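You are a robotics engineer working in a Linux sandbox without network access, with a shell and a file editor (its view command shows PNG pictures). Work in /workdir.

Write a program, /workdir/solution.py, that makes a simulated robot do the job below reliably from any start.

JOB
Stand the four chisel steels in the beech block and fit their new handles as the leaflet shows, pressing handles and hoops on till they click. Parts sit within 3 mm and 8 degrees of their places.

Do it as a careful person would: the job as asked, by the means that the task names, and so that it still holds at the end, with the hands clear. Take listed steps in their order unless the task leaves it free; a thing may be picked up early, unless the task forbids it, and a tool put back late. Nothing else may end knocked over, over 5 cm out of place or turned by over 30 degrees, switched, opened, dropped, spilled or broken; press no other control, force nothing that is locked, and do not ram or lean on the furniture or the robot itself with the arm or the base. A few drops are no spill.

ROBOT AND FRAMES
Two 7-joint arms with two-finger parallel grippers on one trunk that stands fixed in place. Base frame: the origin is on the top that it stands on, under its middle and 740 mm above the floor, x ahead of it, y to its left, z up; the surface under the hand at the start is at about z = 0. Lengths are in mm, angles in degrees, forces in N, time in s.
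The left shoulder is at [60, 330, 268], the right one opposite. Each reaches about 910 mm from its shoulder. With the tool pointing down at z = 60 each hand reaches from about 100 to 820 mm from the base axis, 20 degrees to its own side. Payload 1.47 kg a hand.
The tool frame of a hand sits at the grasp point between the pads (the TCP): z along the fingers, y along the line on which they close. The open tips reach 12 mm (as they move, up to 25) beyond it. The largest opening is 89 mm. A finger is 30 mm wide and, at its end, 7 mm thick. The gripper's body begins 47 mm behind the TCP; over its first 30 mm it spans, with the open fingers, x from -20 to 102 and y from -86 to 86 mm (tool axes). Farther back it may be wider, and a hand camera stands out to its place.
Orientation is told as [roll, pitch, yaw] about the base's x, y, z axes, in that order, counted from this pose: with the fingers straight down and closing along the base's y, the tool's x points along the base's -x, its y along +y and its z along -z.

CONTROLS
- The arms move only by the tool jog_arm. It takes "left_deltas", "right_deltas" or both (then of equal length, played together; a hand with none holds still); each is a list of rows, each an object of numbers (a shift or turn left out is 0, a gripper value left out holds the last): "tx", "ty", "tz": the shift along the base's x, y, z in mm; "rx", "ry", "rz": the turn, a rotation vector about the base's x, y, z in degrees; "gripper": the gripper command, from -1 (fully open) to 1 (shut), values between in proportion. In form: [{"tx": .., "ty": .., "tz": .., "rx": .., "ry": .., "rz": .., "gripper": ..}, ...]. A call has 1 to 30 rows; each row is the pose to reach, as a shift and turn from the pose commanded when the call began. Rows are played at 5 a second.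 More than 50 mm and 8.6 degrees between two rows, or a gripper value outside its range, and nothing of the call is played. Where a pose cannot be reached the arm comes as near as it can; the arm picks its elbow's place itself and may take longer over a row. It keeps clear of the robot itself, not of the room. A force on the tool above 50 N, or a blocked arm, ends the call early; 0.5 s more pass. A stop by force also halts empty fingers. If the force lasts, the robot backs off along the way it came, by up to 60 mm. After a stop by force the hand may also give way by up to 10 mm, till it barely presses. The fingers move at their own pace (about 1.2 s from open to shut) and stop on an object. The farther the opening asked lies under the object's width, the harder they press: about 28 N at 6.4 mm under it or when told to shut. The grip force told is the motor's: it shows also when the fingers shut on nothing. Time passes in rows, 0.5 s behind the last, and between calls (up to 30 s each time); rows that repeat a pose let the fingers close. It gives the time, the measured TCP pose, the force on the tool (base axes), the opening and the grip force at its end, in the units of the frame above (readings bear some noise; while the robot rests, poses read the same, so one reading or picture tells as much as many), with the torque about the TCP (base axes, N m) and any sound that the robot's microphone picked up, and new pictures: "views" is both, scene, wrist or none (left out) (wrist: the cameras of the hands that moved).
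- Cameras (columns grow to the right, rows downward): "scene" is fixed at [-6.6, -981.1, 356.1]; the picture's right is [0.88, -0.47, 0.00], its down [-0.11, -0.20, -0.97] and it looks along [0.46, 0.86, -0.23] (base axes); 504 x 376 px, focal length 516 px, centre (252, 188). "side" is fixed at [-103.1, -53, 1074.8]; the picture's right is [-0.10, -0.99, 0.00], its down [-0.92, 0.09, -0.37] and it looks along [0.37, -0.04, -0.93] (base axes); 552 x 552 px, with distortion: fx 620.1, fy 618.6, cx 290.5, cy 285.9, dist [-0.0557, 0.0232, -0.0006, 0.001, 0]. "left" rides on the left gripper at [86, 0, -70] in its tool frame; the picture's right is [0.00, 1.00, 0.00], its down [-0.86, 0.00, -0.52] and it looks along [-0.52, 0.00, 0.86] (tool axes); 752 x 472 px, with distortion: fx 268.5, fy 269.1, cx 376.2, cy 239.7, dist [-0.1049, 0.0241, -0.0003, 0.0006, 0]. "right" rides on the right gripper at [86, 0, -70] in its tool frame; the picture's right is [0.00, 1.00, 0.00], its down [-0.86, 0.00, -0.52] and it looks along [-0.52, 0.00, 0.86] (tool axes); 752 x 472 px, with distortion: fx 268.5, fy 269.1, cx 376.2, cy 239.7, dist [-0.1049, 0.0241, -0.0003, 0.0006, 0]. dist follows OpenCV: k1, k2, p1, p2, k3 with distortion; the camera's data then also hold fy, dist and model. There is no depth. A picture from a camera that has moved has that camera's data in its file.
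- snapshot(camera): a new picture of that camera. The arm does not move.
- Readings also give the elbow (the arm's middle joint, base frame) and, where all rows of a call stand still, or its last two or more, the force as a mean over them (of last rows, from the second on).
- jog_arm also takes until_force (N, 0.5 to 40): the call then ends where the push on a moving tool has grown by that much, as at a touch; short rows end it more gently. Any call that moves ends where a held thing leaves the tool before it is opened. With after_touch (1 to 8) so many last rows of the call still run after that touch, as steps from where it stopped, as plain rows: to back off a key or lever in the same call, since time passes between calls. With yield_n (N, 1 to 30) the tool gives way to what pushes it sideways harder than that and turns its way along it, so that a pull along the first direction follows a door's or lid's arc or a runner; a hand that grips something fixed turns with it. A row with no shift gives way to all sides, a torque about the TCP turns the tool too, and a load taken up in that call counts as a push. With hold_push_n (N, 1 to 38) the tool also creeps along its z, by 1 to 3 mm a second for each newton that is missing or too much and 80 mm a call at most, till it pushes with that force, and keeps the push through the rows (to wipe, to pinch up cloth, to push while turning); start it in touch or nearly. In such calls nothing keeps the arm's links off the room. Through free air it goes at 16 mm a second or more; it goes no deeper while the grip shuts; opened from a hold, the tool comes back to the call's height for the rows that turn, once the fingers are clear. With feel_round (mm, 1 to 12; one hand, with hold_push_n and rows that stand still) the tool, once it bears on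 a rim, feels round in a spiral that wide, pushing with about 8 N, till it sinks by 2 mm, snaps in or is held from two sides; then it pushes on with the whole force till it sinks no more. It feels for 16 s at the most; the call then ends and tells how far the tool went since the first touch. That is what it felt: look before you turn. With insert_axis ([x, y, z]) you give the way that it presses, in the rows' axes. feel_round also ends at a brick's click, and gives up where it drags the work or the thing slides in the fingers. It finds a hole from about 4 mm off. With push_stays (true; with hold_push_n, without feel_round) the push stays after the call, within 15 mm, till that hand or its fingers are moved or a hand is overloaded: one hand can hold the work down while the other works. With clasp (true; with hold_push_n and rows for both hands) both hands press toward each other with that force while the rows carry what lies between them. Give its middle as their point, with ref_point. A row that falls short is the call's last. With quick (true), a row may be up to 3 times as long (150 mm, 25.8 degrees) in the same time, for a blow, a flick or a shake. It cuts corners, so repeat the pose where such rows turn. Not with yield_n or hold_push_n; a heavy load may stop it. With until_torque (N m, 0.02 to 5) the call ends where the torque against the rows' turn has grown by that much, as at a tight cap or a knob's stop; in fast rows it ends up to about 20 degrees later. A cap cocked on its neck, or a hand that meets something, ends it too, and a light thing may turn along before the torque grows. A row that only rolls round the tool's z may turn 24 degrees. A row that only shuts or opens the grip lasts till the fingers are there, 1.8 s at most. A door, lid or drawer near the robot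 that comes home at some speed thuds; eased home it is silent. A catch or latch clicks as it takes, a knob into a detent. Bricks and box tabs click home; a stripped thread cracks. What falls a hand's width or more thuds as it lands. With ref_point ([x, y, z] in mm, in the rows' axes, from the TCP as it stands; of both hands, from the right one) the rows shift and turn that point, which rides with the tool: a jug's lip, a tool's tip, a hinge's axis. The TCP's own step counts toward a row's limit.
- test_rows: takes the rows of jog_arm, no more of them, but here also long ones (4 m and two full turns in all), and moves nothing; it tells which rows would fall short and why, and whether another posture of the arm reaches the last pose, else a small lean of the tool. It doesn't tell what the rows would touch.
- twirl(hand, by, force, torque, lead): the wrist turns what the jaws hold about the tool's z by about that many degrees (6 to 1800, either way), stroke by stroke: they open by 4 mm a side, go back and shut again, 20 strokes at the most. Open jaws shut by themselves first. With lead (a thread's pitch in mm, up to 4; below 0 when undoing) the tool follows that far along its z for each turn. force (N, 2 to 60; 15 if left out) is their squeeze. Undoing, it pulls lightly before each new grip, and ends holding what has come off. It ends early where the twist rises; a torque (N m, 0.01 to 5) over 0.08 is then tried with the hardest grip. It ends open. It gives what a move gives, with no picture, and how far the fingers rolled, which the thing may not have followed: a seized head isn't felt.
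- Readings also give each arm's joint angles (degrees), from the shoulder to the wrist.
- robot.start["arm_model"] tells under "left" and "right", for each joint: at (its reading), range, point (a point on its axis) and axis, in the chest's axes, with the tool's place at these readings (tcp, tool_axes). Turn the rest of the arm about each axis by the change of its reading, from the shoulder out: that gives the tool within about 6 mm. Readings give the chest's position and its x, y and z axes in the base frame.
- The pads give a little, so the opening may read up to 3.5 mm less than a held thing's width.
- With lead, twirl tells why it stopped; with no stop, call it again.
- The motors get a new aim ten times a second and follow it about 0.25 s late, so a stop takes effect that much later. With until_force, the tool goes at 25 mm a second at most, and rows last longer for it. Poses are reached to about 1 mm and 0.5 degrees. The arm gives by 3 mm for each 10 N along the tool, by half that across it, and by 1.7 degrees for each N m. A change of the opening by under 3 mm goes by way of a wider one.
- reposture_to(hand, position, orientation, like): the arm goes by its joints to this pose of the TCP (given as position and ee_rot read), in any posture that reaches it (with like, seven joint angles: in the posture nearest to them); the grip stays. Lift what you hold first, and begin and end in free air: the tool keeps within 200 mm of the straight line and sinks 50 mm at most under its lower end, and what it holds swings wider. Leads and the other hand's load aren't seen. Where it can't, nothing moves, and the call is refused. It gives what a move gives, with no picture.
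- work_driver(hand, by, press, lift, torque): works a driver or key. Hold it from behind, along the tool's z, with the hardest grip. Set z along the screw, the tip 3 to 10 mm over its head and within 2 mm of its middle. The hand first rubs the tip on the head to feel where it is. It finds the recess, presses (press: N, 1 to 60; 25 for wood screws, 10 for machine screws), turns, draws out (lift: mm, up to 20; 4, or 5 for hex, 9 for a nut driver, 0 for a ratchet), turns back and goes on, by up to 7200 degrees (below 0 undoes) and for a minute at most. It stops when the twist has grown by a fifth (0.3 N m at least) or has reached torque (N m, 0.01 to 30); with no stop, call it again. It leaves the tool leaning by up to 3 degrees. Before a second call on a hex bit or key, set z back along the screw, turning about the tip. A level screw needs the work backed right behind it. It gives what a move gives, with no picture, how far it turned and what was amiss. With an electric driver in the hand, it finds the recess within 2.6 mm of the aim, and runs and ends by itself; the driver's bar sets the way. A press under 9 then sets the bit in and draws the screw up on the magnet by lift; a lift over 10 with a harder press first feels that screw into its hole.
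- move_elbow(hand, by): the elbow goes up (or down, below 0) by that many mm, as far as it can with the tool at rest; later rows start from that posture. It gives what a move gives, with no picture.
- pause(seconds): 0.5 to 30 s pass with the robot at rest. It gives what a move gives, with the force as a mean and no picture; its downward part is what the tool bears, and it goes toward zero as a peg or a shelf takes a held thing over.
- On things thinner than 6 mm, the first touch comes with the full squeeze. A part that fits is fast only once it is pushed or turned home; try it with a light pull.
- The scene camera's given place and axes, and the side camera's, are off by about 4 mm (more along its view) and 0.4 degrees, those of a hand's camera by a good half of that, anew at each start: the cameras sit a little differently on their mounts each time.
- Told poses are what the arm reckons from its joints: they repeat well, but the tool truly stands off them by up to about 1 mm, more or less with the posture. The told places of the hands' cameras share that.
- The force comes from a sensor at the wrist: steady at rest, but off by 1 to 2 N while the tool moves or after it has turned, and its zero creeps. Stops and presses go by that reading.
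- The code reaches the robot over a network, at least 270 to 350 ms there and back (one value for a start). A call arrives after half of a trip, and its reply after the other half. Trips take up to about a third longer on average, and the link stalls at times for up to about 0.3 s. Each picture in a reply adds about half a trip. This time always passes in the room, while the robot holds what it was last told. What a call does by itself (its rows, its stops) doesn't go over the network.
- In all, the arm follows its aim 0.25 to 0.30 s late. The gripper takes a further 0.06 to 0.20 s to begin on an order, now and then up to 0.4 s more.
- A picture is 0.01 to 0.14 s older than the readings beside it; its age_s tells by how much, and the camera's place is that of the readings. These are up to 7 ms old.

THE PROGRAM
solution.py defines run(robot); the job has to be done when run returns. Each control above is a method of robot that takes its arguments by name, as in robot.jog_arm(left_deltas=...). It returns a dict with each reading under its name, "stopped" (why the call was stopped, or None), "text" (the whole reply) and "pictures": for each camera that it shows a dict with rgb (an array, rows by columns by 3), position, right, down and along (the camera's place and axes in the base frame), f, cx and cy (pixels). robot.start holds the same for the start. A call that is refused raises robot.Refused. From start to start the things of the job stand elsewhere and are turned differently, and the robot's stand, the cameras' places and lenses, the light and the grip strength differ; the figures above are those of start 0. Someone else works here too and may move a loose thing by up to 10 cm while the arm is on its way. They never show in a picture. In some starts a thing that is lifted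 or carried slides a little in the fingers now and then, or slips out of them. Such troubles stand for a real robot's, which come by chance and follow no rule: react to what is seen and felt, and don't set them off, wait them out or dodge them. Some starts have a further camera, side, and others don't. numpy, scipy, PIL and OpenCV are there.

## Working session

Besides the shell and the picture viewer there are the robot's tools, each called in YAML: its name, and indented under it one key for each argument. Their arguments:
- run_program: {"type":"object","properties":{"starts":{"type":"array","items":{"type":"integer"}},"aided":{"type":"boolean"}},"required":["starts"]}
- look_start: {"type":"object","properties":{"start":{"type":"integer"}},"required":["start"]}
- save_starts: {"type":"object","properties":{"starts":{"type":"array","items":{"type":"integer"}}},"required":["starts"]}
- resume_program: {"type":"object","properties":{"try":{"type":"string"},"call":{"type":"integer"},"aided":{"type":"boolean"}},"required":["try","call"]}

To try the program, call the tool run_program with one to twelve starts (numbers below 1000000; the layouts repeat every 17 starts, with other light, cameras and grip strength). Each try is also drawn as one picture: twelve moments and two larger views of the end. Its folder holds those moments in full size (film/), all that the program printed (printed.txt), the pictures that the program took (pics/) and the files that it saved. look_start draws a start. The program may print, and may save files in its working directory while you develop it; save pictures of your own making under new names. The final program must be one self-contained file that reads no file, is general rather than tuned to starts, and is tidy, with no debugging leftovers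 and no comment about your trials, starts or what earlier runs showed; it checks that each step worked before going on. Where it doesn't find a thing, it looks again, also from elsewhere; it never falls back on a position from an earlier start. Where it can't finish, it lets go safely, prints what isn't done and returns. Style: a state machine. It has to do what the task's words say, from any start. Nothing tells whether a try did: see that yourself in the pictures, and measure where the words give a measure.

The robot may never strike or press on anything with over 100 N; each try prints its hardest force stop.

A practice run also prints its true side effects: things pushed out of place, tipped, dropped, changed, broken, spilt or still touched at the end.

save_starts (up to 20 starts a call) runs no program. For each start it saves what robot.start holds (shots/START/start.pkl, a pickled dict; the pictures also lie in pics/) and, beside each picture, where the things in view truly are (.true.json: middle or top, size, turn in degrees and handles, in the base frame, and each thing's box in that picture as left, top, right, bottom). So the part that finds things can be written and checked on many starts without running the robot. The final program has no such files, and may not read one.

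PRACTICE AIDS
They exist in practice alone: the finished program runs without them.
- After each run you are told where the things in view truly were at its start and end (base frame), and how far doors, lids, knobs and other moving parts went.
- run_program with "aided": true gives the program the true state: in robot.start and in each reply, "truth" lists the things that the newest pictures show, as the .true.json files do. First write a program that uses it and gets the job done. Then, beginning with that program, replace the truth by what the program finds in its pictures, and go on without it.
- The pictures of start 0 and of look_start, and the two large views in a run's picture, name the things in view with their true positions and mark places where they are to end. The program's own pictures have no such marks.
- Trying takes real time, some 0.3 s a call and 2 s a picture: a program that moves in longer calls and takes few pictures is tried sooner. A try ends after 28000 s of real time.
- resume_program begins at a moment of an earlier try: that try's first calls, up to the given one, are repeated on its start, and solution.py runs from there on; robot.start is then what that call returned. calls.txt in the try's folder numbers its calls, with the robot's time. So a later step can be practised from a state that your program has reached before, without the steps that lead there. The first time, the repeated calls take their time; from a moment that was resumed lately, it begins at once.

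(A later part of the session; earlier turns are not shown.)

```bash
cd /workdir; cat src/g_mover.py src/h_plan.py
```

```text
# ---------------------------------------------------------------- moving

CARRYING_HEIGHT, TRAVEL_HEIGHT, TRAVEL_MARGIN = 150, 205, 18


def upper_hull(heights):
    """The lowest concave curve that passes over evenly spaced heights."""
    heights = heights.copy()
    for first in range(len(heights) - 2):
        slope = ((heights[first + 1:] - heights[first]) / np.arange(1, len(heights) - first)).max()
        heights[first + 1] = heights[first] + slope
    return heights


def between(first, second, step=45.0, angle=8.0):
    """Poses along the straight way from one pose (left out) to another."""
    offset, vector = origin(second) - origin(first), rotation_vector(second @ inverse(first))
    count = max(1, int(np.ceil(max(length(offset) / step, length(vector) / angle))))
    share = np.arange(1, count + 1)[:, None] / count
    return shift(*(share * offset + origin(first)).T) @ turn(*(share * vector).T) @ shift(*-origin(first)) @ first


class Mover:
    """Drives the robot and keeps the arms' readings up to date."""

    def __init__(self, robot):
        self.robot = robot
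        self.arms = [Arm(name, robot.start) for name in ("left", "right")]
        for arm, other in itertools.permutations(self.arms):
            arm.obstacles += other.parked_rods()
        self.clicks = 0

    def call(self, control, **arguments):
        try:
            reply = getattr(self.robot, control)(**arguments)
        except self.robot.Refused as refusal:
            raise Setback(f"{control} was refused: {refusal}") from refusal
        for arm in self.arms:
            arm.read(reply)
        self.clicks += "snap" in reply["text"]
        return reply

    @staticmethod
    def rows(start, poses, opening=None):
        turns = rotation_vector(poses @ inverse(start))
        for before, vector in zip(turns, turns[1:]):
            if length(vector - before) > 180:
                vector *= 1 - 360 / length(vector)
        steps = np.c_[origin(poses) - origin(start), turns]
        grip = {} if opening is None else {"gripper": float(np.clip(1 - opening / 44.5, -1, 1))}
        return [dict(zip(("tx", "ty", "tz", "rx", "ry", "rz"), step), **grip) for step in steps.tolist()]

    def jog(self, arm, poses, opening=None, **options):
        """One call along a few poses; gives the reply, also where it ended early."""
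        return self.call("jog_arm", **{arm.name + "_deltas": self.rows(arm.tool, poses, opening)}, **options)

    def rehearse(self, arm, poses):
        """Make sure, without moving, that an arm can follow some poses; else the last one is shunned."""
        some = poses[np.unique(np.linspace(len(poses) - 1, 0, 30).astype(int))]
        try:
            verdict = self.robot.test_rows(**{arm.name + "_deltas": self.rows(arm.tool, some)})["text"]
        except self.robot.Refused as refusal:
            verdict = f"it would fall short: {refusal}"
        if "fall short" in verdict:
            arm.shunned.append(poses[-1])
            raise OutOfReach(f"the {arm.name} arm can't get there")

    def follow(self, arm, poses, opening=None, look=False):
        """Go through free air along any number of poses; with look, gives a view from the last."""
        poses = np.concatenate([poses, poses[[-1, -1]]])
        for first in range(0, len(poses), 30):
            batch = poses[first:first + 30]
            reply = self.jog(arm, batch, opening, views="wrist" if look and first + 30 >= len(poses) else "none")
            if reply["stopped"]:
                raise Setback(f"the {arm.name} arm was stopped: {reply['stopped']}")
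            miss = inverse(batch[-1]) @ arm.tool
            if "out of reach" in reply["text"] and (length(origin(miss)) > 4 or length(rotation_vector(miss)) > 2):
                arm.shunned.append(poses[-1])
                raise OutOfReach(f"the {arm.name} arm fell short of its goal")
        return View(reply["pictures"][arm.name], arm) if look else None

    def slide(self, arm, goal, opening=None, look=False, step=30.0):
        return self.follow(arm, between(arm.tool, goal, step), opening, look)

    def grip(self, arm, opening):
        reply = self.jog(arm, np.array([arm.tool] * 3), opening, views="none")
        if reply["stopped"]:
            raise Setback(f"the {arm.name} fingers were stopped: {reply['stopped']}")

    def press(self, arm, goal, force):
        """Go slowly to a pose, or until the push has grown by a force; gives the way that is left."""
        poses = between(arm.tool, goal, max(2.5, length(origin(goal) - origin(arm.tool)) / 27))
        self.jog(arm, np.concatenate([poses, poses[-1:]]), until_force=force, views="none")
        return length(origin(goal) - origin(arm.tool))

    def route(self, arm, goal, relief):
        """Poses that lead up, over what is in the way, and down to the goal."""
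        start, end = arm.polar(arm.tool[None], arm.joints[6])[0], arm.polar(goal[None])[0]
        share = np.linspace(0, 1, 41)
        hand = np.vstack([points[::3] for points in hand_points(89)] + [arm.load[::9]])
        far = length(origin(goal) - origin(arm.tool)) > 150
        lowest = far * (CARRYING_HEIGHT if len(arm.load) else TRAVEL_HEIGHT)
        for bulge in (0, 40, -40, 90, -90, 160):
            polar = start + share[:, None] * (end - start)
            polar[:, 1] += bulge * np.sin(np.pi * share)
            needed = polar[:, 2] + relief.overlap(placed(arm.tools_at(polar), hand), TRAVEL_MARGIN) + 14
            polar[:, 2] = upper_hull(np.maximum(polar[:, 2], np.maximum(needed, lowest)))
            tools = arm.tools_at(polar)
            joints, strain = arm.postures(tools[4:-4:2], arm.joints[6] * (1 - share[4:-4:2]))
            if np.isfinite(strain).all() and (relief.overlap(arm.link_points(joints), 12) < -9).all():
                steps = np.maximum(length(np.diff(origin(tools), axis=0)) / 44,
                                   length(rotation_vector(tools[1:] @ inverse(tools[:-1]))) / 7.5)
                spent = np.r_[0, np.cumsum(steps + 1e-6)]
                stops = spaced(0, spent[-1], 1)[1:]
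                across = arm.tools_at(np.stack([np.interp(stops, spent, column) for column in polar.T], 1))
                up = [between(arm.tool, tools[0]), tools[:1]] if polar[0, 2] > start[2] + 1 else []
                down = [tools[-1:], between(tools[-1], goal, 30)] if polar[-1, 2] > end[2] + 1 else []
                return np.concatenate(up + [across] + down)
        arm.shunned.append(goal)
        raise OutOfReach(f"no way found for the {arm.name} arm")

    def travel(self, arm, goal, relief, opening=None, look=False):
        """Bring one arm to a pose, with the other one out of the way."""
        for other in self.arms:
            if other is not arm:
                self.park(other, relief)
        way = self.route(arm, goal, relief)
        self.rehearse(arm, way)
        view = self.follow(arm, way, opening, look)
        self.lift_elbow(arm)
        return view

    def lift_elbow(self, arm):
        """Bring a sagging elbow up to where the planner reckons with it."""
        planned, strain = arm.postures(arm.tool[None], arm.joints[6])
        elbows = arm.forward(np.array([planned[0], arm.joints]))[1][:, 3, 2]
        if np.isfinite(strain[0]) and elbows[0] - elbows[1] > 12:
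            self.call("move_elbow", hand=arm.name, by=float(elbows[0] - elbows[1]))

    def park(self, arm, relief):
        """Bring an arm to its side, in the posture that leaves the other one most room."""
        if length(origin(arm.parked) - origin(arm.tool)) > 20:
            self.follow(arm, self.route(arm, arm.parked, relief))
            angles = Rotation.from_matrix((arm.parked @ POINTING_DOWN)[:3, :3]).as_euler("xyz", degrees=True)
            self.call("reposture_to", hand=arm.name, position=origin(arm.parked).tolist(),
                      orientation=angles.tolist(), like=arm.parked_joints.tolist())


# ---------------------------------------------------------------- planning

LOOKING_HEIGHT, TIP_CLEARANCE, EASY, AWKWARD = 178, 2.2, 8, 22
SPINS = np.arange(0, 360, 15)
CAMERA = np.array([[86.0, 0.0, -70.0]])

Move = collections.namedtuple("Move", "cost part arm pick grasp width opening goal fits")


def radius_by_height(points):
    """The outline that points sweep out round the z axis, as a function of height."""
    radii = np.zeros(1000)
    np.maximum.at(radii, np.round(points[:, 2]).astype(int) + 500, length(points[:, :2]))
    radii = np.maximum(radii, np.minimum(np.roll(radii, 1), np.roll(radii, -1)))
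    return lambda heights: radii[np.round(heights).astype(int) + 500]


class Hold:
    """The ways to hold a part by one stretch of it: tool poses in its frame, before any roll about its axis."""

    def __init__(self, kind, low, high, width, is_round):
        self.width, self.rolls = width, SPINS if is_round else (-8, 0, 8, 172, 180, 188)
        half, tip, step = (high - low) / 2, fingertip(width), 2.5 if kind is HANDLE else 1.25
        tilt, aside, depth = grid(SPINS, spaced(-12 - half, 12 + half, 2 * step), spaced(-half, half + 14, step)).T
        tools = shift(z=low + half) @ turn(y=tilt) @ POINTING_DOWN @ shift(aside, 0, depth - tip)
        x, _, z = np.moveaxis(placed(inverse(tools), spaced(low, high, 1)[:, None] * UP), -1, 0)
        inside = np.minimum(15 - np.abs(x), np.minimum(tip - z, z - tip + 36))
        borne = np.clip(inside / 4 + 0.5, 0, 1).mean(1) * 2 * half
        face = grid(spaced(-17, 17, 4), [width / 2], spaced(tip - 66, tip + 2, 4))

        def clear_of(points, slack):
            outline, faces = radius_by_height(points), (placed(some, face) for some in np.array_split(tools, 24))
            return np.concatenate([(length(some[..., :2]) + slack > outline(some[..., 2])).all(1) for some in faces])

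        keep = (borne > (4.5 if kind.is_ring else 7)) & clear_of(kind.points, 0.7)
        below = [other.points + (other.seat - kind.seat) * UP for other in build(3) if other.seat < kind.seat]
        self.tools, self.tilt = tools[keep], tilt[keep]
        self.suits_seat = clear_of(np.vstack(below + [0 * UP]), 0)[keep]
        self.cost = (2 * min(2 * half, 20) / borne[keep].clip(0, 20) - 2
                     + 0.1 * (8 - inside[keep].clip(0, 8).mean(1)) + (aside[keep] / 40) ** 2)
        self.lever = abs(low + half - 0.45 * kind.height)
        self.corners = grid((-15, 15), (-width / 2 - 8, width / 2 + 8), [tip])


@functools.cache
def holds_of(kind):
    return [Hold(kind, *stretch) for stretch in kind.holds]


def tilt_cost(tools):
    """What it costs to hold the tool off the vertical, and to close it along a slope."""
    tilt, slope = 180 - lean(tools), np.degrees(np.arcsin(np.abs(tools[..., 2, 1]).clip(0, 1)))
    return np.where((tilt < 68) & (slope < 22), (tilt / 45) ** 4 + tilt / 25 + (slope / 12) ** 2, np.inf)


def crowding(tools, width, opening, others, everything):
    """0 where the hand has room to spare round a part, more where it is tight, infinite where it would touch."""
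    pads, knuckles, body = hand_points(round(opening))
    pads = np.vstack([pads, hand_points(round(width))[0][::2]])
    cost = np.zeros(len(tools))
    for points, relief, margin, above, wish in ((pads, others, 2, TIP_CLEARANCE, 6), (body, everything, 8, 7, 16),
                                                (knuckles, others, 6, 5, 12)):
        free = np.isfinite(cost)
        points = placed(tools[free], points)
        tight = relief.overlap(points, wish) > 0
        cost[free] += np.where(relief.overlap(points, margin) < -above, tight, np.inf)
    return cost


def reach_cost(arm, tools, relief):
    """The strain of holding the tool at some poses and a hand's width over them."""
    joints, strain = arm.postures(np.concatenate([tools, raised(tools, 80)]))
    strain[relief.overlap(arm.link_points(joints), 12) > -9] = np.inf
    return strain.reshape(2, -1).max(0) + arm.reluctance(tools)


def clear_above(tools, relief, floor=0):
    """Tool poses, raised as far as it takes to keep the open hand well over the relief and over a height."""
    points = placed(tools, np.vstack([points[::3] for points in hand_points(89)]))
    rise = np.maximum(relief.overlap(points, 20) + 20, floor - points[..., 2].min(-1))
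    return raised(tools, np.maximum(rise, 0))


class Planner:
    """Chooses viewpoints, grasps and places to set things down.

    in_hand: the move that is under way, when only another goal is looked for.
    """

    def __init__(self, bench, arms, in_hand=None):
        self.bench, self.arms, self.in_hand = bench, arms, in_hand

    def nearest_arm(self, point):
        return min(self.arms, key=lambda arm: length(point - arm.shoulder))

    def viewpoint(self, points, arm, earlier, face=None):
        """A tool pose from which the arm's camera shows some points well, and from another side than before.

        It is well over the bench, unless it is for a close look at a face that looks some way.
        """
        relief, middle, is_close = self.bench.hazards(), points.mean(0), face is not None
        yaw, pitch, aside = grid(SPINS[::2], (-25, -12, 0, 12, 25), (-50, 0, 40)).T
        tools = shift(*middle) @ turn(z=yaw) @ turn(y=pitch) @ POINTING_DOWN @ shift(-aside, 0, 60 * is_close - 100)
        tools = clear_above(tools, relief, LOOKING_HEIGHT * (not is_close))
        eyes = placed(tools, CAMERA)
        around = self.bench.relief([part for part in self.bench.parts if length(part.points - middle).min() < 12])
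        shown = ~around.hides(points[::len(points) // 30 + 1], eyes)
        x, _, z = (placed(inverse(tools), middle[None]) - CAMERA)[:, 0].T
        distances = length(eyes[:, 0] - middle)
        sights = (eyes[:, 0] - middle) / distances[:, None]
        slant = sights @ face - 0.72 if is_close else sights[:, 2] - 0.85
        cost = (6 * (1 - shown.mean(1)) + distances / (20 if is_close else 60) + (slant / 0.13) ** 2
                + ((np.degrees(np.arctan2(-x, z)) - 28) / 25) ** 2
                + reach_cost(arm, tools, relief) + self.spin_cost(arm, tools, arm.tool[None]))
        for view in earlier:
            likeness = sights @ (view.eye - middle) / length(view.eye - middle)
            cost += (3 if is_close else 12) * np.maximum(0, likeness - 0.7)
        if not np.isfinite(cost.min()):
            raise Setback("no viewpoint is within reach")
        return tools[cost.argmin()]

    @staticmethod
    def spin_cost(arm, tools, before):
        return np.abs(arm.polar(tools)[:, 5] - arm.polar(before)[:, 5]) / 400

    def picks(self, part, attitude, fitting):
        """Grasps with room where a part is, that suit the attitude in which it is to be let go.

        Gives rows of (cost, tool pose, grasp, width, opening, how far the part has to fall in the end).
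        """
        under = [other for other in self.bench.parts if other.fitted and length((other.middle - part.middle)[:2]) < 12]
        others = self.bench.relief([part] + under)
        kind, everything, rows = part.kind, Relief(part.points, others), []
        foot = placed(attitude, kind.points)[:, 2].min()
        for hold in holds_of(kind):
            fall = np.maximum(0, foot + TIP_CLEARANCE + 0.1 - placed(attitude @ hold.tools, hold.corners)[..., 2].min(1))
            fall *= not fitting
            base = hold.cost + fall / 4 + tilt_cost(attitude @ hold.tools) + hold.lever * lean(part.pose) / 5000
            base[(fall > 13) | ~hold.suits_seat & bool(fitting or under)] = np.inf
            usable = np.flatnonzero(np.isfinite(base))
            for roll, spare in itertools.product(hold.rolls, (16, 9)):
                rolled = turn(z=roll) @ hold.tools[usable]
                tools = part.pose @ rolled
                cost = base[usable] + tilt_cost(tools) + (spare < 10) * 1.2
                cost += kind.is_steel * abs(np.sin(np.radians(roll)))
                cost[others.overlap(placed(tools, hold.corners), 0) > -TIP_CLEARANCE] = np.inf
                for tilt in np.unique(hold.tilt[usable][np.isfinite(cost)]):
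                    group = np.flatnonzero(np.isfinite(cost) & (hold.tilt[usable] == tilt))
                    group = group[np.argsort(cost[group])]
                    group = np.r_[group[:3], group[3::len(group) // 14 + 1]]
                    total = cost[group] + crowding(tools[group], hold.width, hold.width + spare, others, everything)
                    best = group[total.argmin()]
                    grasp = rolled[best] if kind.is_steel else hold.tools[usable[best]]
                    rows.append((total.min(), tools[best], grasp, hold.width, hold.width + spare, fall[usable[best]]))
        return sorted((row for row in rows if np.isfinite(row[0])), key=lambda row: row[0])

    def ways_to_hold(self, part, attitude, fitting, favourite):
        """Rows of (cost, arm, a row of picks), the best first; of a part in the hand, only the way it is held."""
        if self.in_hand:
            _, _, arm, _, grasp, width, opening, _, _ = self.in_hand
            lowest = placed(attitude @ grasp, hand_points(round(width))[0])[:, 2].min()
            fall = max(0, placed(attitude, part.kind.points)[:, 2].min() + TIP_CLEARANCE + 0.1 - lowest) * (not fitting)
            cost = tilt_cost(attitude @ grasp) + fall / 4
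            return [(cost, arm, (cost, arm.tool, grasp, width, opening, fall))] * bool(cost < np.inf and fall < 13)
        picks, relief = self.picks(part, attitude, fitting), self.bench.relief([part])
        costs, tools = (np.array([row[item] for row in picks]) for item in (0, 1))
        ways = [(cost, arm, row) for arm in self.arms if picks
                for cost, row in zip(costs + reach_cost(arm, tools, relief) + (arm is not favourite)
                                     + self.spin_cost(arm, tools, arm.tool[None]), picks) if np.isfinite(cost)]
        return sorted(ways, key=lambda way: way[0])

    def best_move(self, part, goals, goal_costs, favourite, stack=None):
        """The best way to bring a part to one of some goal poses that lean alike, or None.

        stack: the parts that it is fitted onto; None where it is only set down.
        """
        if not np.isfinite(goal_costs).any():
            return None
        fits = stack is not None
        others, beside = self.bench.relief([part]), self.bench.relief([part] + (stack or []))
        ways = self.ways_to_hold(part, goals[0], fits, favourite)
        standing = placed(goals[::len(SPINS)], part.kind.points).reshape(-1, 3)
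        everything, best = Relief(standing, others) if lean(goals[0]) < 8 else others, None
        for cost, arm, (_, pick, grasp, width, opening, fall) in ways[:120]:
            if best and cost + goal_costs.min() > best.cost - 0.4:
                break
            tools = raised(goals, fall) @ grasp
            total = goal_costs + crowding(tools, width, opening, beside, everything)
            free = np.argsort(total)[:min(48, np.isfinite(total).sum())]
            if len(free):
                total = (cost + total[free] + reach_cost(arm, tools[free], others)
                         + self.spin_cost(arm, tools[free], pick[None]))
                if total.min() < (best.cost if best else np.inf):
                    best = Move(total.min(), part, arm, pick, grasp, width, opening, goals[free[total.argmin()]], fits)
        return best

    def fitting(self, part, size, arm):
        """The best way to fit a part to a chisel."""
        goals = self.bench.seat(size) @ turn(z=(0, 180) if part.kind.is_steel else SPINS)
        return self.best_move(part, goals, np.zeros(len(goals)), arm, self.bench.stacks[size])

    def free_spots(self, part, relief, shunned):
        """Level places on the board with room round them and away from some points, and what they cost."""
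        spots = placed(self.bench.board, grid(np.arange(-95, 156, 10), np.arange(-360, 361, 10), [BOARD_TOP]))
        near, tall = relief.room(spots, BOARD_TOP + 1), relief.room(spots, 40)
        costs = (np.maximum(0, 50 - near) / 10 + np.maximum(0, 100 - tall) / 40 + length(spots - part.middle) / 400
                 + 3 * (length(spots - part.middle) < 50))
        usable, chosen = (near > 28) & (length(spots[:, None] - shunned) > 150).all(1), []
        for index in np.argsort(costs):
            if usable[index] and len(chosen) < 14 and (length(spots[chosen] - spots[index]) > 40).all():
                chosen.append(index)
        return spots[chosen], costs[chosen]

    def parking(self, part, attitude, arm, shunned=np.zeros((0, 3))):
        """The best way to set a part down on a free spot; laid down, it must leave room for a slanting grasp."""
        relief, kind = self.bench.relief([part]), part.kind
        spots, costs = self.free_spots(part, relief, shunned)
        if not len(spots):
            return None
        attitude = attitude @ shift(z=-kind.height / 2)
        attitude = raised(attitude, -placed(attitude, kind.points)[:, 2].min())
        goals = (shift(*spots.T)[:, None] @ turn(z=SPINS) @ attitude).reshape(-1, 4, 4)
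        points, costs = placed(goals, kind.points[::23]), np.repeat(costs, len(SPINS))
        costs[(relief.overlap(points, 12) > 1) | (self.bench.floor(points) == 0).any(1)] = np.inf
        if lean(attitude) > 45:
            low, high, width, _ = kind.holds[0]
            tools = (shift(*placed(goals, (low + high) / 2 * UP[None])[:, 0, :2].T, BOARD_TOP + 34)
                     @ turn(z=heading(goals[:, :3, 2])) @ turn(y=45) @ POINTING_DOWN)
            costs += crowding(tools, width, width + 16, relief, relief)
            costs += np.min([reach_cost(each, tools, relief) for each in self.arms], axis=0)
        return self.best_move(part, goals, costs, arm)

    def direct(self, part, size, arm):
        """The best way to fit a part, or to set it down so that it can be fitted; its cost includes what follows."""
        kind, options = part.kind, []
        if part.upright or not kind.is_ring:
            options.append((self.fitting(part, size, arm), 0))
        if not (options and options[0][0] and options[0][0].cost < EASY):
            lying = turn(y=kind.lying)
            if kind.is_steel:
                options += [(self.parking(part, lying @ turn(z=face), arm), 9) for face in (0, 180)]
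            else:
                options.append((self.parking(part, np.eye(4), arm), 4))
                if lean(part.pose) > 60:
                    options += [(self.parking(part, side, arm), 9 + 9 * kind.is_ring) for side in (lying, inverse(lying))]
        return cheapest(move._replace(cost=move.cost + later + 5 * part.parkings * (not move.fits))
                        for move, later in options if move)

    def next_move(self, part, size, arm):
        """The best next move toward fitting a part; that may be to put a neighbour out of the way."""
        options = [self.direct(part, size, arm)]
        if not options[0] or options[0].cost > AWKWARD:
            gaps = {other: length(part.points[::5] - other.middle).min() for other in self.bench.loose()
                    if other is not part and not other.kind.is_steel}
            for other in sorted((other for other in gaps if gaps[other] < 120), key=gaps.get)[:3]:
                self.bench.parts.remove(other)
                freed = self.direct(part, size, arm)
                self.bench.parts.append(other)
                attitude = turn(y=other.kind.lying * (lean(other.pose) > 60))
                aside = (freed or not options[0]) and self.parking(other, attitude, arm, part.middle[None])
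                if aside:
                    options.append(aside._replace(cost=aside.cost + 5 + (freed.cost if freed else 99 + gaps[other])))
        return cheapest(options)

    def another_goal(self, size, may_fit):
        """The move under way with its goal chosen anew: its seat, a free spot, or else where the part came from."""
        move = self.in_hand
        part, kind = move.part, move.part.kind
        lying = turn(y=kind.lying)
        attitudes = [lying, lying @ turn(z=180)] if kind.is_steel else [np.eye(4), lying, inverse(lying)]
        return (may_fit and move.fits and self.fitting(part, size, move.arm)
                or cheapest(self.parking(part, attitude, move.arm) for attitude in attitudes)
                or move._replace(goal=part.pose, fits=False))


def cheapest(moves):
    return min(filter(None, moves), key=lambda move: move.cost, default=None)
```

```bash
cd /workdir; cat src/i_job.py; cat dev/hooks.py dev/rec.py
```

```text
# ---------------------------------------------------------------- the job

# x, y, yaw and pitch of the left hand for a look over the bench; the right one's are their mirror images.
SURVEY = [(400, 130, 0, 0), (240, 240, 0, 15), (360, 480, 75, 0), (200, 480, 120, 15),
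          (240, 160, 105, 0), (480, 120, 180, 0), (480, 320, 180, 0)]
BENCH_AREA = np.array([[0, 576], [-576, 576]])
OPEN, HOVER, LIFT, OVERSHOOT = 89, 22, 48, 7
AIM_OFFSETS = [(0, 0), (0, 0), (1.5, 0), (-1.5, 0), (0, 1.2), (0, -1.2)]


def strayed(before, after, kind):
    """How far either end of a part is from where it was; a ring's axis counts as if it were longer."""
    ends = (kind.height / 2 + np.array([[-1], [1]]) * max(kind.height / 2, 20)) * UP
    return length(placed(before, ends) - placed(after, ends)).max()


class Job:
    """The state machine.  Each state is a method that gives the next one; a Setback leads to recover."""

    def __init__(self, robot):
        self.mover, self.bench = Mover(robot), Bench()
        self.planner = Planner(self.bench, self.mover.arms)
        self.arm, self.views = self.mover.arms[0], []
        self.part = self.size = self.move = self.held = self.lost_at = self.setback = None
        self.surveys = self.vain_surveys = self.misses = self.setbacks = self.clicks = 0
        self.in_doubt, self.patience = True, 50

    def run(self):
        state = self.choose
        while state:
            try:
                state = state()
            except Setback as setback:
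                print(f"{state.__name__}: {setback}")
                self.setback, self.patience = setback, self.patience - 1
                state = self.recover if self.patience > -10 else None
        undone = [f"{kind.name} in slot {size + 1}" for size, stack in enumerate(self.bench.stacks)
                  for kind in build(size)[len(stack):]]
        print("Not done: " + ", ".join(undone) if undone else "All four chisels are fitted.")

    def choose(self):
        """Count what sits on its seat as fitted, and pick the next part of the leaflet's current step."""
        bench = self.bench
        if bench.block is None:
            return self.survey if self.surveys < 4 else self.finish
        for size in range(4):
            part = bench.occupant(size)
            if part and self.is_seated(part, size):
                bench.fasten(part, size)
                self.clicks = self.mover.clicks
        step = min(map(len, bench.stacks))
        if step == 4 or self.patience <= 0:
            return self.finish
        tasks = [(part, size) for size in range(4) for part in bench.loose() if len(bench.stacks[size]) == step
                 and part.kind is bench.wanted(size) and part.size in (None, size)]
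        if self.in_doubt or bench.missing() and self.vain_surveys < (1 if tasks else 4):
            return self.survey
        if not tasks:
            return self.finish
        occupants = [bench.occupant(size) for size in range(4)]
        self.part, self.size = min(tasks, key=lambda task: (
            occupants[task[1]] not in (None, task[0]), task[0].failures, task[0] is not occupants[task[1]],
            task[0] is not self.part, task[0].upright == (task[0].kind is HANDLE)))
        return self.locate

    def is_seated(self, part, size):
        """Whether a part stands on a chisel's seat and, if it is one that clicks, has just clicked."""
        if part.kind is not self.bench.wanted(size) or part.kind.clicks and not self.has_clicked():
            return False
        offset = origin(part.pose) - origin(self.bench.seat(size))
        return part.upright and abs(offset[2]) < 3 and length(offset) < 9

    def has_clicked(self):
        return self.mover.clicks > self.clicks

    # ---- finding things

    def survey(self):
        """Look over the whole bench, each time from somewhat different places."""
        bench, self.views = self.bench, []
        first, relief = bench.block is None, bench.hazards()
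        dx, dy, _ = rotated(turn(z=137 * self.surveys), np.array([45.0, 0, 0])) * (self.surveys > 0)
        self.surveys += 1
        for self.arm, (x, y, yaw, pitch) in itertools.product(self.mover.arms, SURVEY):
            side = self.arm.side
            goal = (shift(x + dx, side * (y + dy), 230) @ turn(z=side * (yaw + abs(dx))) @ turn(y=pitch)
                    @ POINTING_DOWN)
            goal = clear_above(goal[None], relief)
            if np.isfinite(reach_cost(self.arm, goal, relief))[0]:
                with contextlib.suppress(OutOfReach):
                    self.views.append(self.mover.travel(self.arm, goal[0], relief, OPEN, look=True))
        if (first or not bench.is_in_place(self.views)) and not bench.find_block(self.views):
            raise Setback("the block was not found")
        bench.review(self.views, BENCH_AREA, aloft=not first)
        if first:
            bench.calibrate(self.views, [part for part in bench.parts if part.upright and part.score > SURE
                                         and not part.kind.is_steel], 4)
        self.vain_surveys += bool(bench.missing()) and not first
        self.in_doubt, self.lost_at, self.views = False, None, []
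        return self.choose

    def look(self, points, face=None):
        """Take a picture of some points from another side than so far; of a face that looks some way, a close one."""
        self.arm = self.planner.nearest_arm(points.mean(0))
        for _ in range(3):
            goal = self.planner.viewpoint(points, self.arm, self.views, face)
            with contextlib.suppress(OutOfReach):
                return self.views.append(self.mover.travel(self.arm, goal, self.bench.hazards(), OPEN, look=True))
        raise OutOfReach("no viewpoint is within reach")

    def lose(self, part, place):
        """Forget where a part is; gives the state that looks for it."""
        print(f"a {part.kind.name} is not where it was")
        if part in self.bench.parts:
            self.bench.parts.remove(part)
        self.lost_at, self.vain_surveys = place, 0
        self.patience -= 1
        return self.search_nearby

    def search_nearby(self):
        """Look round the place where a part went missing."""
        centre, self.views = np.clip(self.lost_at[:2], *(BENCH_AREA + [[100, 0], [0, 0]]).T), []
        for offset in rotated(turn(z=[20, 110, 200, 290]), np.array([70.0, 0, 0])):
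            spot = np.clip(centre + offset[:2], *(BENCH_AREA + [[130, 0], [0, 0]]).T)
            self.look(np.c_[spot + grid(*[(-30, 0, 30)] * 2), np.full(9, 25)])
        if not self.bench.is_in_place(self.views):
            raise Setback("the block or the board has moved")
        self.bench.review(self.views, centre[:, None] + (-120, 120), aloft=True)
        return self.choose

    def locate(self):
        """Look at the part, and at any neighbour that doesn't show where it should."""
        part, bench, self.views = self.part, self.bench, []
        self.look(part.points)
        if not bench.confirm(part, self.views):
            self.look(part.points)
            if not bench.confirm(part, self.views):
                return self.lose(part, part.middle)
        for other in bench.loose():
            if other is not part and length(other.middle - part.middle) < 160 and not bench.shows(other, self.views):
                self.look(other.points)
                if not bench.confirm(other, self.views[-1:]):
                    return self.lose(other, other.middle)
        return self.inspect if part.kind.is_ring or not part.upright else self.approach

    def inspect(self):
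        """Look closely at how the part lies, and which way round it is."""
        part, bench = self.part, self.bench
        for face in part.open_ends() if part.kind.is_ring else [None]:
            self.look(part.points, face)
        if not bench.confirm(part, self.views):
            return self.lose(part, part.middle)
        if not part.kind.is_steel:
            bench.orient(part, self.views)
        return self.approach

    # ---- taking a part

    def approach(self):
        """Plan the move, bring the open fingers over the part, and look once more."""
        self.move = move = self.planner.next_move(self.part, self.size, self.arm)
        if not move:
            raise Setback(f"no way found to take a {self.part.kind.name}")
        part, before, self.arm = move.part, move.part.pose, move.arm
        tips = placed(move.pick, hand_points(round(move.opening))[0])[:, 2].min()
        self.mover.grip(self.arm, move.opening)
        view = self.mover.travel(self.arm, raised(move.pick, part.points[:, 2].max() + 14 - tips),
                                 self.bench.hazards(), look=True)
        if not (self.bench.confirm if part.upright else self.bench.shows)(part, [view]):
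            self.rise()
            return self.lose(part, part.middle)
        if strayed(before, part.pose, part.kind) > 3:
            self.patience -= 1
            self.rise()
            return self.approach if self.patience > 0 else self.choose
        self.move = move._replace(pick=shift(*(origin(part.pose) - origin(before)) * (1, 1, 0)) @ move.pick)
        self.mover.rehearse(self.arm, between(self.arm.tool, self.move.pick))
        return self.take

    def take(self):
        """Go down round the part, shut the fingers and lift it."""
        move, arm = self.move, self.arm
        self.mover.slide(arm, raised(move.pick, origin(arm.tool)[2] - origin(move.pick)[2]))
        if self.mover.press(arm, move.pick, 4) < 3:
            self.mover.grip(arm, 0)
        if not self.is_holding():
            arm.shunned.append(move.pick)
            raise Setback(f"the fingers did not get hold of the {move.part.kind.name}")
        self.bench.parts.remove(move.part)
        self.hold(inverse(move.grasp))
        self.misses, self.setbacks, self.clicks, self.lost_at = 0, 0, self.mover.clicks, None
        self.mover.slide(arm, raised(arm.tool, LIFT), step=12)
        return self.carry

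    def is_holding(self):
        return -min(4, self.move.width / 2) < self.arm.width - self.move.width < 2.5

    def hold(self, pose):
        """Note how the part sits in the tool's frame; None when the hand is empty."""
        self.held = pose
        self.arm.load = np.zeros((0, 3)) if pose is None else placed(pose, self.move.part.kind.points)

    def rise(self):
        """Draw the hand straight up, clear of everything."""
        self.mover.slide(self.arm, clear_above(self.arm.tool[None], self.bench.hazards())[0], step=15)

    # ---- placing it

    def carry(self):
        """Bring the part over its goal and look at it there."""
        move = self.move
        over = raised(move.goal, move.part.kind.entry + HOVER) @ inverse(self.held)
        self.views = [self.mover.travel(self.arm, over, self.bench.relief(), look=True)]
        self.mover.rehearse(self.arm, between(over, move.goal @ inverse(self.held)))
        return self.align if move.fits else self.set_down

    def choose_goal(self, may_fit=True):
        """Choose anew where and how the part in the hand is to go."""
        self.move = Planner(self.bench, self.mover.arms, self.move).another_goal(self.size, may_fit)
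        return self.carry

    def measure_held(self, view):
        """See how the part sits between the pads, where it may have slid or swung; gives whether it shows."""
        kind, gripped = self.move.part.kind, inverse(self.move.grasp)
        if not self.is_holding():
            raise Setback(f"the {kind.name} has left the fingers")
        axis = gripped[:3, 2]
        along = (fingertip(self.move.width) - 8) * axis[2] - origin(gripped) @ axis
        frame = (view.tool @ shift(*origin(gripped) + np.clip(along, 0, kind.height) * axis)
                 @ turn(y=np.degrees(np.arctan2(axis[0], axis[2]))))

        def fit(starts, spread):
            poses = [nudged(frame, [aside, 0, slid, 0, swung, 0]) @ view.tool @ gripped for aside, slid, swung in starts]
            return best_fit(kind.shape, poses, [view], frame, spread + [4 if kind.is_steel else 0.1], reach=4)

        pose, score = fit(grid((0, -2, 2), [0], [0]), [1.5, 0.8, 0.3, 1, 1])
        loose_pose, loose_score = fit(grid([0], (0, -5, -11, 5), (0, -12, 12)), [2, 1, 3, 1.5, 5])
        if loose_score > max(score + 0.07, LIKELY - 0.1):
            pose, score = loose_pose, loose_score
            self.move = self.move._replace(grasp=inverse(pose) @ view.tool)
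        if score > LIKELY - 0.1:
            self.hold(inverse(view.tool) @ pose)
            view.mask(placed(pose, kind.points[::3]))
        return score > LIKELY - 0.1

    def measure_seat(self, view):
        """See where the slot is, or which way the chisel leans in it; gives whether it shows."""
        bench, stack, pivot = self.bench, self.bench.stacks[self.size], self.bench.slot(self.size)
        hidden = bench.relief(stack).hides
        if not stack:
            block, score = refine(BLOCK, bench.block, [view], pivot, [2, 2, 0.1, 0.02, 0.02, 0.7], hidden, 5)
            if score > LIKELY:
                bench.settle(block, bench.board)
            return score > LIKELY
        shape = Shape(*[(piece, lift + part.kind.seat) for part in stack[2:] or stack
                        for piece, lift in part.kind.shape.pieces])
        starts = pivot @ turn(y=np.arange(-2, 3)) @ shift(z=SLOT_FOOT - BLOCK_TOP)
        foot, score = best_fit(shape, starts, [view], pivot, [1.2, 1.2, 0.3, 1, 1, 2], hidden, 5)
        if score > LIKELY - 0.05:
            for part in stack:
                part.pose = foot @ shift(z=part.kind.seat)
        return score > LIKELY - 0.05

    def over_seat(self, height):
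        """The tool's pose with the held part in line with its seat, at some height over it."""
        seat = self.bench.seat(self.size) @ shift(*AIM_OFFSETS[self.misses % len(AIM_OFFSETS)], height)
        if self.part.kind.is_steel:
            return seat @ turn(z=180 * (self.move.goal[:3, 0] @ seat[:3, 0] < 0)) @ inverse(self.held)
        return aligned(self.arm.tool @ self.held, seat) @ inverse(self.held)

    def align(self):
        """Measure the part and its seat in one picture, and line them up."""
        kind = self.part.kind
        for _ in range(3):
            if not self.measure_held(self.views[-1]):
                raise Setback(f"the {kind.name} doesn't show in the fingers")
            if not self.measure_seat(self.views[-1]):
                raise Setback(f"slot {self.size + 1} doesn't show as it should")
            over = self.over_seat(kind.entry + HOVER)
            if strayed(over @ self.held, self.arm.tool @ self.held, kind) < 4:
                break
            self.views = [self.mover.slide(self.arm, over, look=True)]
        return self.insert

    def insert(self):
        """Lower the part onto its seat; press a handle or a hoop until it clicks."""
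        kind, arm = self.part.kind, self.arm
        self.mover.slide(arm, self.over_seat(kind.entry + 8), step=8)
        goal = self.over_seat(-OVERSHOOT)
        for force in (3, 8, 14):
            left = self.mover.press(arm, goal, force) - OVERSHOOT
            if not self.is_holding():
                raise Setback(f"the {kind.name} has left the fingers")
            if self.has_clicked() if kind.clicks else left < 5:
                return self.release
            if left > kind.entry - 3:
                break
        print(f"the {kind.name} stopped {left:.0f} mm short of its seat")
        self.misses += 1
        if self.misses % len(AIM_OFFSETS) == 0:
            raise Setback(f"the {kind.name} won't go on")
        self.mover.slide(arm, self.over_seat(kind.entry + HOVER), step=5)
        if not kind.is_steel:
            arm.shunned.append(arm.tool)
        return self.choose_goal

    def set_down(self):
        """Lower the part onto a free spot."""
        self.measure_held(self.views[-1])
        move, arm = self.move, self.arm
        goal = aligned(arm.tool @ self.held, move.goal) @ inverse(self.held)
        goal = raised(goal, max(-2, self.bench.fixed.overlap(placed(goal, hand_points(round(move.width))[0]), 0) + 0.5))
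        self.mover.slide(arm, raised(goal, move.part.kind.entry), step=8)
        self.mover.press(arm, goal, 3)
        self.patience -= 1
        move.part.parkings += 1
        return self.release

    def let_go(self):
        """Lower the part where it is until it touches something."""
        self.move = self.move._replace(goal=self.arm.tool @ self.held, fits=False)
        for _ in range(6):
            if self.mover.press(self.arm, raised(self.arm.tool, -60), 3) > 3:
                break
        return self.release

    def release(self):
        """Open the fingers and draw them back; a part that hasn't clicked is then looked at."""
        move, part, bench = self.move, self.move.part, self.bench
        part.pose = aligned(self.arm.tool @ self.held, bench.seat(self.size) if move.fits else move.goal)
        self.hold(None)
        bench.parts.append(part)
        self.mover.grip(self.arm, move.opening)
        if move.fits and not part.kind.clicks:
            return self.check
        self.rise()
        return self.choose

    def check(self):
        """Make sure, with the hand drawn back, that a steel or a ferrule has stayed on its seat."""
        part, bench = self.part, self.bench
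        view = self.mover.slide(self.arm, clear_above(self.arm.tool[None], bench.relief())[0], look=True, step=15)
        pivot, hidden = bench.slot(self.size), bench.relief(bench.stacks[self.size] + [part]).hides
        starts = [nudged(pivot, [0, 0, 0, 0, along, 0]) @ part.pose for along in (0, -2, 2)]
        part.pose, score = best_fit(part.kind.shape, starts, [view], pivot, [1, 1, 1.5, 1, 1, 2], hidden, 4)
        return self.choose if score > LIKELY and self.is_seated(part, self.size) else self.lose(part, part.middle)

    # ---- when something goes wrong

    def recover(self):
        """Get the hand clear, and go on from what is then known."""
        move, arm, is_reach = self.move, self.arm, isinstance(self.setback, OutOfReach)
        if self.held is not None and self.is_holding():
            return self.try_again
        dropped, place = self.held is not None, origin(arm.tool)
        self.hold(None)
        if move and move.arm is arm and arm.width < move.opening - 2:
            self.mover.grip(arm, move.opening)
        self.rise()
        if dropped:
            return self.lose(move.part, place)
        if self.part:
            self.part.failures += 1
        if is_reach:
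            return self.choose
        self.in_doubt |= self.lost_at is not None or not self.part
        self.lost_at = place
        return self.choose if self.in_doubt else self.search_nearby

    def try_again(self):
        """Try the part in the hand twice more, from other sides; then put it down and look over the bench."""
        move, arm = self.move, self.arm
        self.setbacks += 1
        if move.fits and move.part.kind.clicks and self.has_clicked():
            return self.release
        if self.setbacks > 5:
            return self.let_go
        if not move.part.kind.is_steel:
            arm.shunned.append(move.goal @ move.grasp)
        self.mover.slide(arm, raised(arm.tool, move.part.kind.entry), step=5)
        if self.setbacks > 2:
            self.in_doubt = True
            move.part.failures += 1
        return self.choose_goal(may_fit=self.setbacks <= 2)

    def finish(self):
        """Leave the hands clear."""
        for self.arm in self.mover.arms:
            self.mover.park(self.arm, self.bench.hazards())


def run(robot):
    Job(robot).run()
"""development wrapper: logs to log.txt, saves overlays in dbg/"""
import sys,os,time,pickle,re,inspect,resource,traceback
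sys.path.insert(0,'/workdir/dev')
import numpy as np, cv2
cv2.setNumThreads(1)
def install(M):
    np.set_printoptions(precision=1,suppress=True,linewidth=200)
    os.makedirs('dbg',exist_ok=True); F=open('log.txt','w',buffering=1); S=dict(n=0,t=0,k=0,truth={})
    def log(*a): print(*a,file=F)
    class Abort(BaseException): pass
    S.update(Abort=Abort,said=[],rec=[])
    def pr(*a):
        log('!!',*a,*([S['last']] if re.search('short of its goal|was stopped',a[0]) else [])); S['said'].append(re.sub(r'\d+ mm short','',a[0])[:45])
        if len(S['said'])<=5 or re.match('All|Not',a[0]): print('#%d'%S['n'],a[0][:80])
        if S['said'].count(S['said'][-1])>=8 or len(S['said'])>24: raise Abort()
    M.print=pr
    reh=M.Mover.rehearse
    def rh(self,arm,poses):
        try: reh(self,arm,poses)
        except M.Setback: log('    REHEARSAL failed',arm.name,M.origin(poses[-1]),S['verdict'][S['verdict'].find('('):][:120],arm.joints); raise
    M.Mover.rehearse=rh
    init=M.Mover.__init__
    class Proxy:
        def __init__(s,r): s.r=r
        def __getattr__(s,k): return getattr(s.r,k)
        def test_rows(s,**kw):
            S['n']+=1; S['verdict']='(refused'; r=s.r.test_rows(**kw); S['verdict']=r['text']; return r
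    M.Mover.__init__=lambda self,robot:init(self,Proxy(robot))
    def record(tag,kind,pose,views,**more):
        S['rec'].append(dict(tag=tag,n=S['n'],kind=kind.name,pose=pose,truth=S['truth'],views=[(v.arm.name,M.origin(v.told),v.tool,v.width,v.arm.mount) for v in views],**more))
    call=M.Mover.call
    def c(self,control,**kw):
        S['n']+=1
        try: r=call(self,control,**kw)
        except M.Setback as e: log(' #%d refused'%S['n'],e); raise
        S['t']=r.get('t',0); h=re.findall(r'heard[^\n]*|out of reach[^\n]*',r['text'])
        name='left' if 'left_deltas' in kw or kw.get('hand')=='left' else 'right'
        S['last']=(name,r[name+'_joint angles'],r[name+'_position'],r[name+'_wrist_force'],[l for l in r['text'].split('\n') if ': [' not in l][:4])
        if r['stopped'] or h or 'until_force' in kw:
            log('   #%d'%S['n'],control,kw.get('until_force',''),'STOP %s'%re.sub(r'stopped in | \(\w+ hand\)|the force on the tool changed.*','',r['stopped'])[:50] if r['stopped'] else '',*h,np.array(r[name+'_position']),'F',np.array(r[name+'_wrist_force']),'w',r[name+'_gripper_width'])
        if r.get('truth'): S['truth']=r['truth']
        return r
    M.Mover.call=c
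    def crop(v,shape,pose,hidden):
        P,px,n,w=[i[0] for i in v.outline(shape,pose[None])]
        if hidden is not None and len(P): w=w*~hidden(P,v.eye)
        if not len(px): return None
        lo=np.clip(px.min(0)-14,0,[700,420]).astype(int); hi=np.clip(px.max(0)+14,lo+20,[752,472]).astype(int); s=min(4,420/max(hi-lo))
        im=cv2.resize(v.rgb[lo[1]:hi[1],lo[0]:hi[0],::-1],None,fx=s,fy=s,interpolation=cv2.INTER_CUBIC); im=(255*(im/255.)**.8).astype(np.uint8)
        for u in ((px[w>.2]-lo+.5)*s-.5): cv2.circle(im,(int(u[0]*16),int(u[1]*16)),12,(0,255,0),-1,cv2.LINE_AA,4)
        return im
    def save(tag,views,shape,pose,hidden,score):
        for j,v in enumerate(views[:2]):
            im=crop(v,shape,pose,hidden)
            if im is None: continue
            cv2.putText(im,'%d %s %.2f'%(S['n'],tag,score),(2,12),0,.42,(0,0,255),1,cv2.LINE_AA); S['k']+=1
            cv2.imwrite('dbg/%03d_%03d_%s.jpg'%(S['n'],S['k'],tag),im)
    def true_near(kind,mid):
        key={'ferrule':'ferrule','handle':'handle','hoop':'hoop'}.get(kind.name,'chisel')
        T=S['truth']; T=T.get('things',[]) if isinstance(T,dict) else T
        T=[t for t in T if key in t['name']]
        if not T: return ''
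        t=min(T,key=lambda t:np.linalg.norm(t['centre']-mid)); d=np.array(t['centre'])-mid
        return 'TRUE%s t%d'%(np.round(d,1),t['tilt'])+(' y%d'%t['yaw'] if kind.is_steel else '') if np.linalg.norm(d)<40 else ''
    refine=M.refine
    def rf(shape,pose,views,frame,spread,hidden=None,reach=6.0):
        p,sc=refine(shape,pose,views,frame,spread,hidden,reach); who=sys._getframe(1).f_code.co_name
        if who in('measure_seat','is_in_place') or who=='shows' and sc<.36:
            m=M.inverse(frame)@p@M.inverse(pose)@frame
            log('   ',who,'%.2f'%sc,M.origin(m),M.rotation_vector(m),*([M.origin(frame)] if who=='shows' else []))
            if who!='is_in_place': save(who.replace('measure_',''),views,shape,p,hidden,sc)
        return p,sc
    M.refine=rf
    bf=M.best_fit
    def bft(shape,starts,views,frame,spread,hidden=None,reach=6.0):
        p,sc=bf(shape,starts,views,frame,spread,hidden,reach); fr=sys._getframe(1); who=fr.f_code.co_name
        if who=='fit':
            ref=starts[0]; m=M.inverse(frame)@p@M.inverse(ref)@frame; kind=fr.f_locals['kind']; firm=spread[2]<1
            if firm: S['firm']=sc
            if firm or sc>S['firm']+.03:
                log('    held' if firm else '    LOOSE','%.2f'%sc,M.origin(m),M.rotation_vector(m),true_near(kind,M.Part(kind,p).middle),*(['my y%.0f'%(M.heading(p[:3,0])-90)] if kind.is_steel else [])); record('held' if firm else 'loose',kind,p,views,start=starts[0],frame=frame); save('held' if firm else 'loose',views,shape,p,hidden,sc)
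        elif who in('measure_seat','check'):
            m=M.inverse(frame)@p; J=fr.f_locals['self']; kind=J.part.kind if who=='check' else J.bench.stacks[J.size][-1].kind
            log('   ',who,'%.2f'%sc,M.origin(m),'axis',np.degrees(m[:2,2]),true_near(kind,M.Part(kind,p if who=='check' else p@M.shift(z=kind.seat)).middle)); record(who,kind,p,views,frame=frame); save(who.replace('measure_',''),views,shape,p,hidden,sc)
        return p,sc
    M.best_fit=bft
    fit=M.Bench.fit
    def ft(self,part,views,relief,rivals=()):
        before=part.middle; sc=fit(self,part,views,relief,rivals)
        if sys._getframe(1).f_code.co_name=='confirm':
            log('    fit',part.kind.name,len(views),'%.2f'%sc,part.middle,'d',part.middle-before,'lean %.0f'%M.lean(part.pose),true_near(part.kind,part.middle),*(['my y%.0f'%(M.heading(part.pose[:3,0])-90)] if part.kind.is_steel and part.upright else [])); save('fit',views,part.kind.shape,part.pose,relief.hides,sc)
        return sc
    M.Bench.fit=ft
    ori=M.Bench.orient
    def orient(self,part,views):
        l,c=M.lean(part.pose),part.conviction; ax=part.pose[:3,2]; ori(self,part,views)
        log('    orient',part.kind.name,'lean %.0f'%M.lean(part.pose),'FLIPPED' if ax@part.pose[:3,0 if part.kind.is_steel else 2]<0 else '','conv %.2f -> %.2f'%(c,part.conviction),true_near(part.kind,part.middle)); record('orient',part.kind,part.pose,views)
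    M.Bench.orient=orient
    nm=M.Planner.next_move
    def nmv(self,*a):
        m=nm(self,*a)
        if m:
            tl=lambda T:'%+d'%((180-M.lean(T))*np.sign(T[2,0]+1e-6))
            log('    plan',m.part.kind.name,m.arm.name,'%.1f'%m.cost,'fit' if m.fits else 'PARK %s'%M.origin(m.goal),tl(m.pick),tl(m.goal@m.grasp),'w',m.width,m.opening)
        return m
    M.Planner.next_move=nmv
    def wrap(name):
        f=getattr(M.Job,name)
        def g(self,*a):
            if name in('recover','survey','search_nearby','let_go','finish','try_again'): log('#%d t%.0f'%(S['n'],S['t']),name)
            if name=='locate': log('#%d t%.0f locate'%(S['n'],S['t']),self.part.kind.name,self.part.middle,'-> slot',self.size)
            if name in('survey','search_nearby','choose'):
                try: pickle.dump(dict(block=self.bench.block,board=self.bench.board,mounts=[a.mount for a in self.mover.arms],parts=[(p.kind.name,p.pose,p.score,p.size,p.fitted,p.colour) for p in self.bench.parts]),open('dbg/state%03d.pkl'%S['n'],'wb'))
                except Exception: pass
            r=f(self,*a)
            if name in('survey','search_nearby'): log('    found',' '.join('%s(%d,%d,%d)%.2f'%(p.kind.name[:3],*p.middle[:2],M.lean(p.pose),p.score) for p in self.bench.parts if not p.fitted),'missing',[k.name for k in self.bench.missing()])
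            return r
        g.__name__=name; setattr(M.Job,name,g)
    for n in('survey','search_nearby','choose','locate','recover','finish','let_go','try_again'):
        if hasattr(M.Job,n): wrap(n)
    def done():
        pickle.dump(S['rec'],open('dbg/rec.pkl','wb')); print(len(S['said'])-1,'troubles','calls',S['n'],'t %.0f'%S['t'],'cpu %.0f'%time.process_time(),'MB',resource.getrusage(0).ru_maxrss//1024)
    return S,log,done
from off import *
def records(run,tags=None):
    d=glob.glob(f'/workdir/runs/{run}')[0]; R=pickle.load(open(d+'/dbg/rec.pkl','rb'))
    F=[f for f in sorted(glob.glob(d+'/pics/*.png')) if 'left' in f or 'right' in f]
    pos=np.array([json.load(open(f[:-4]+'.json'))['position'] for f in F]); num=np.array([int(os.path.basename(f)[:3]) for f in F])
    for r in R:
        if tags and r['tag'] not in tags: continue
        V=[]
        for name,p,tool,width,mount in r['views']:
            ok=np.flatnonzero(length(pos-p)<.02); ok=ok[num[ok]<=r['n']+1] if (num[ok]<=r['n']+1).any() else ok
            f=F[ok[-1]]; arm=FakeArm(name); arm.mount=mount; arm.tool=tool; arm.width=width
            pic=json.load(open(f[:-4]+'.json')); pic['rgb']=cv2.imread(f)[:,:,::-1].copy(); v=View(pic,arm); v.name=os.path.basename(f); V.append(v)
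        r['V']=V; r['K']=KINDS[r['kind']]; r['dir']=d
        T=r['truth']; r['T']=T.get('things',[]) if isinstance(T,dict) else T
        yield r
def lastate(r):
    ns=[int(f[-7:-4]) for f in glob.glob(r['dir']+'/dbg/state*.pkl')]; n=max(k for k in ns if k<=r['n'])
    return state(os.path.basename(r['dir']),n)[0]
def true_near(r,kind,mid):
    key={'ferrule':'ferrule','handle':'handle','hoop':'hoop'}.get(kind.name,'chisel')
    T=[t for t in r['T'] if key in t['name']]
    if not T: return None
    t=min(T,key=lambda t:np.linalg.norm(t['centre']-mid)); return t if np.linalg.norm(t['centre']-mid)<40 else None
```

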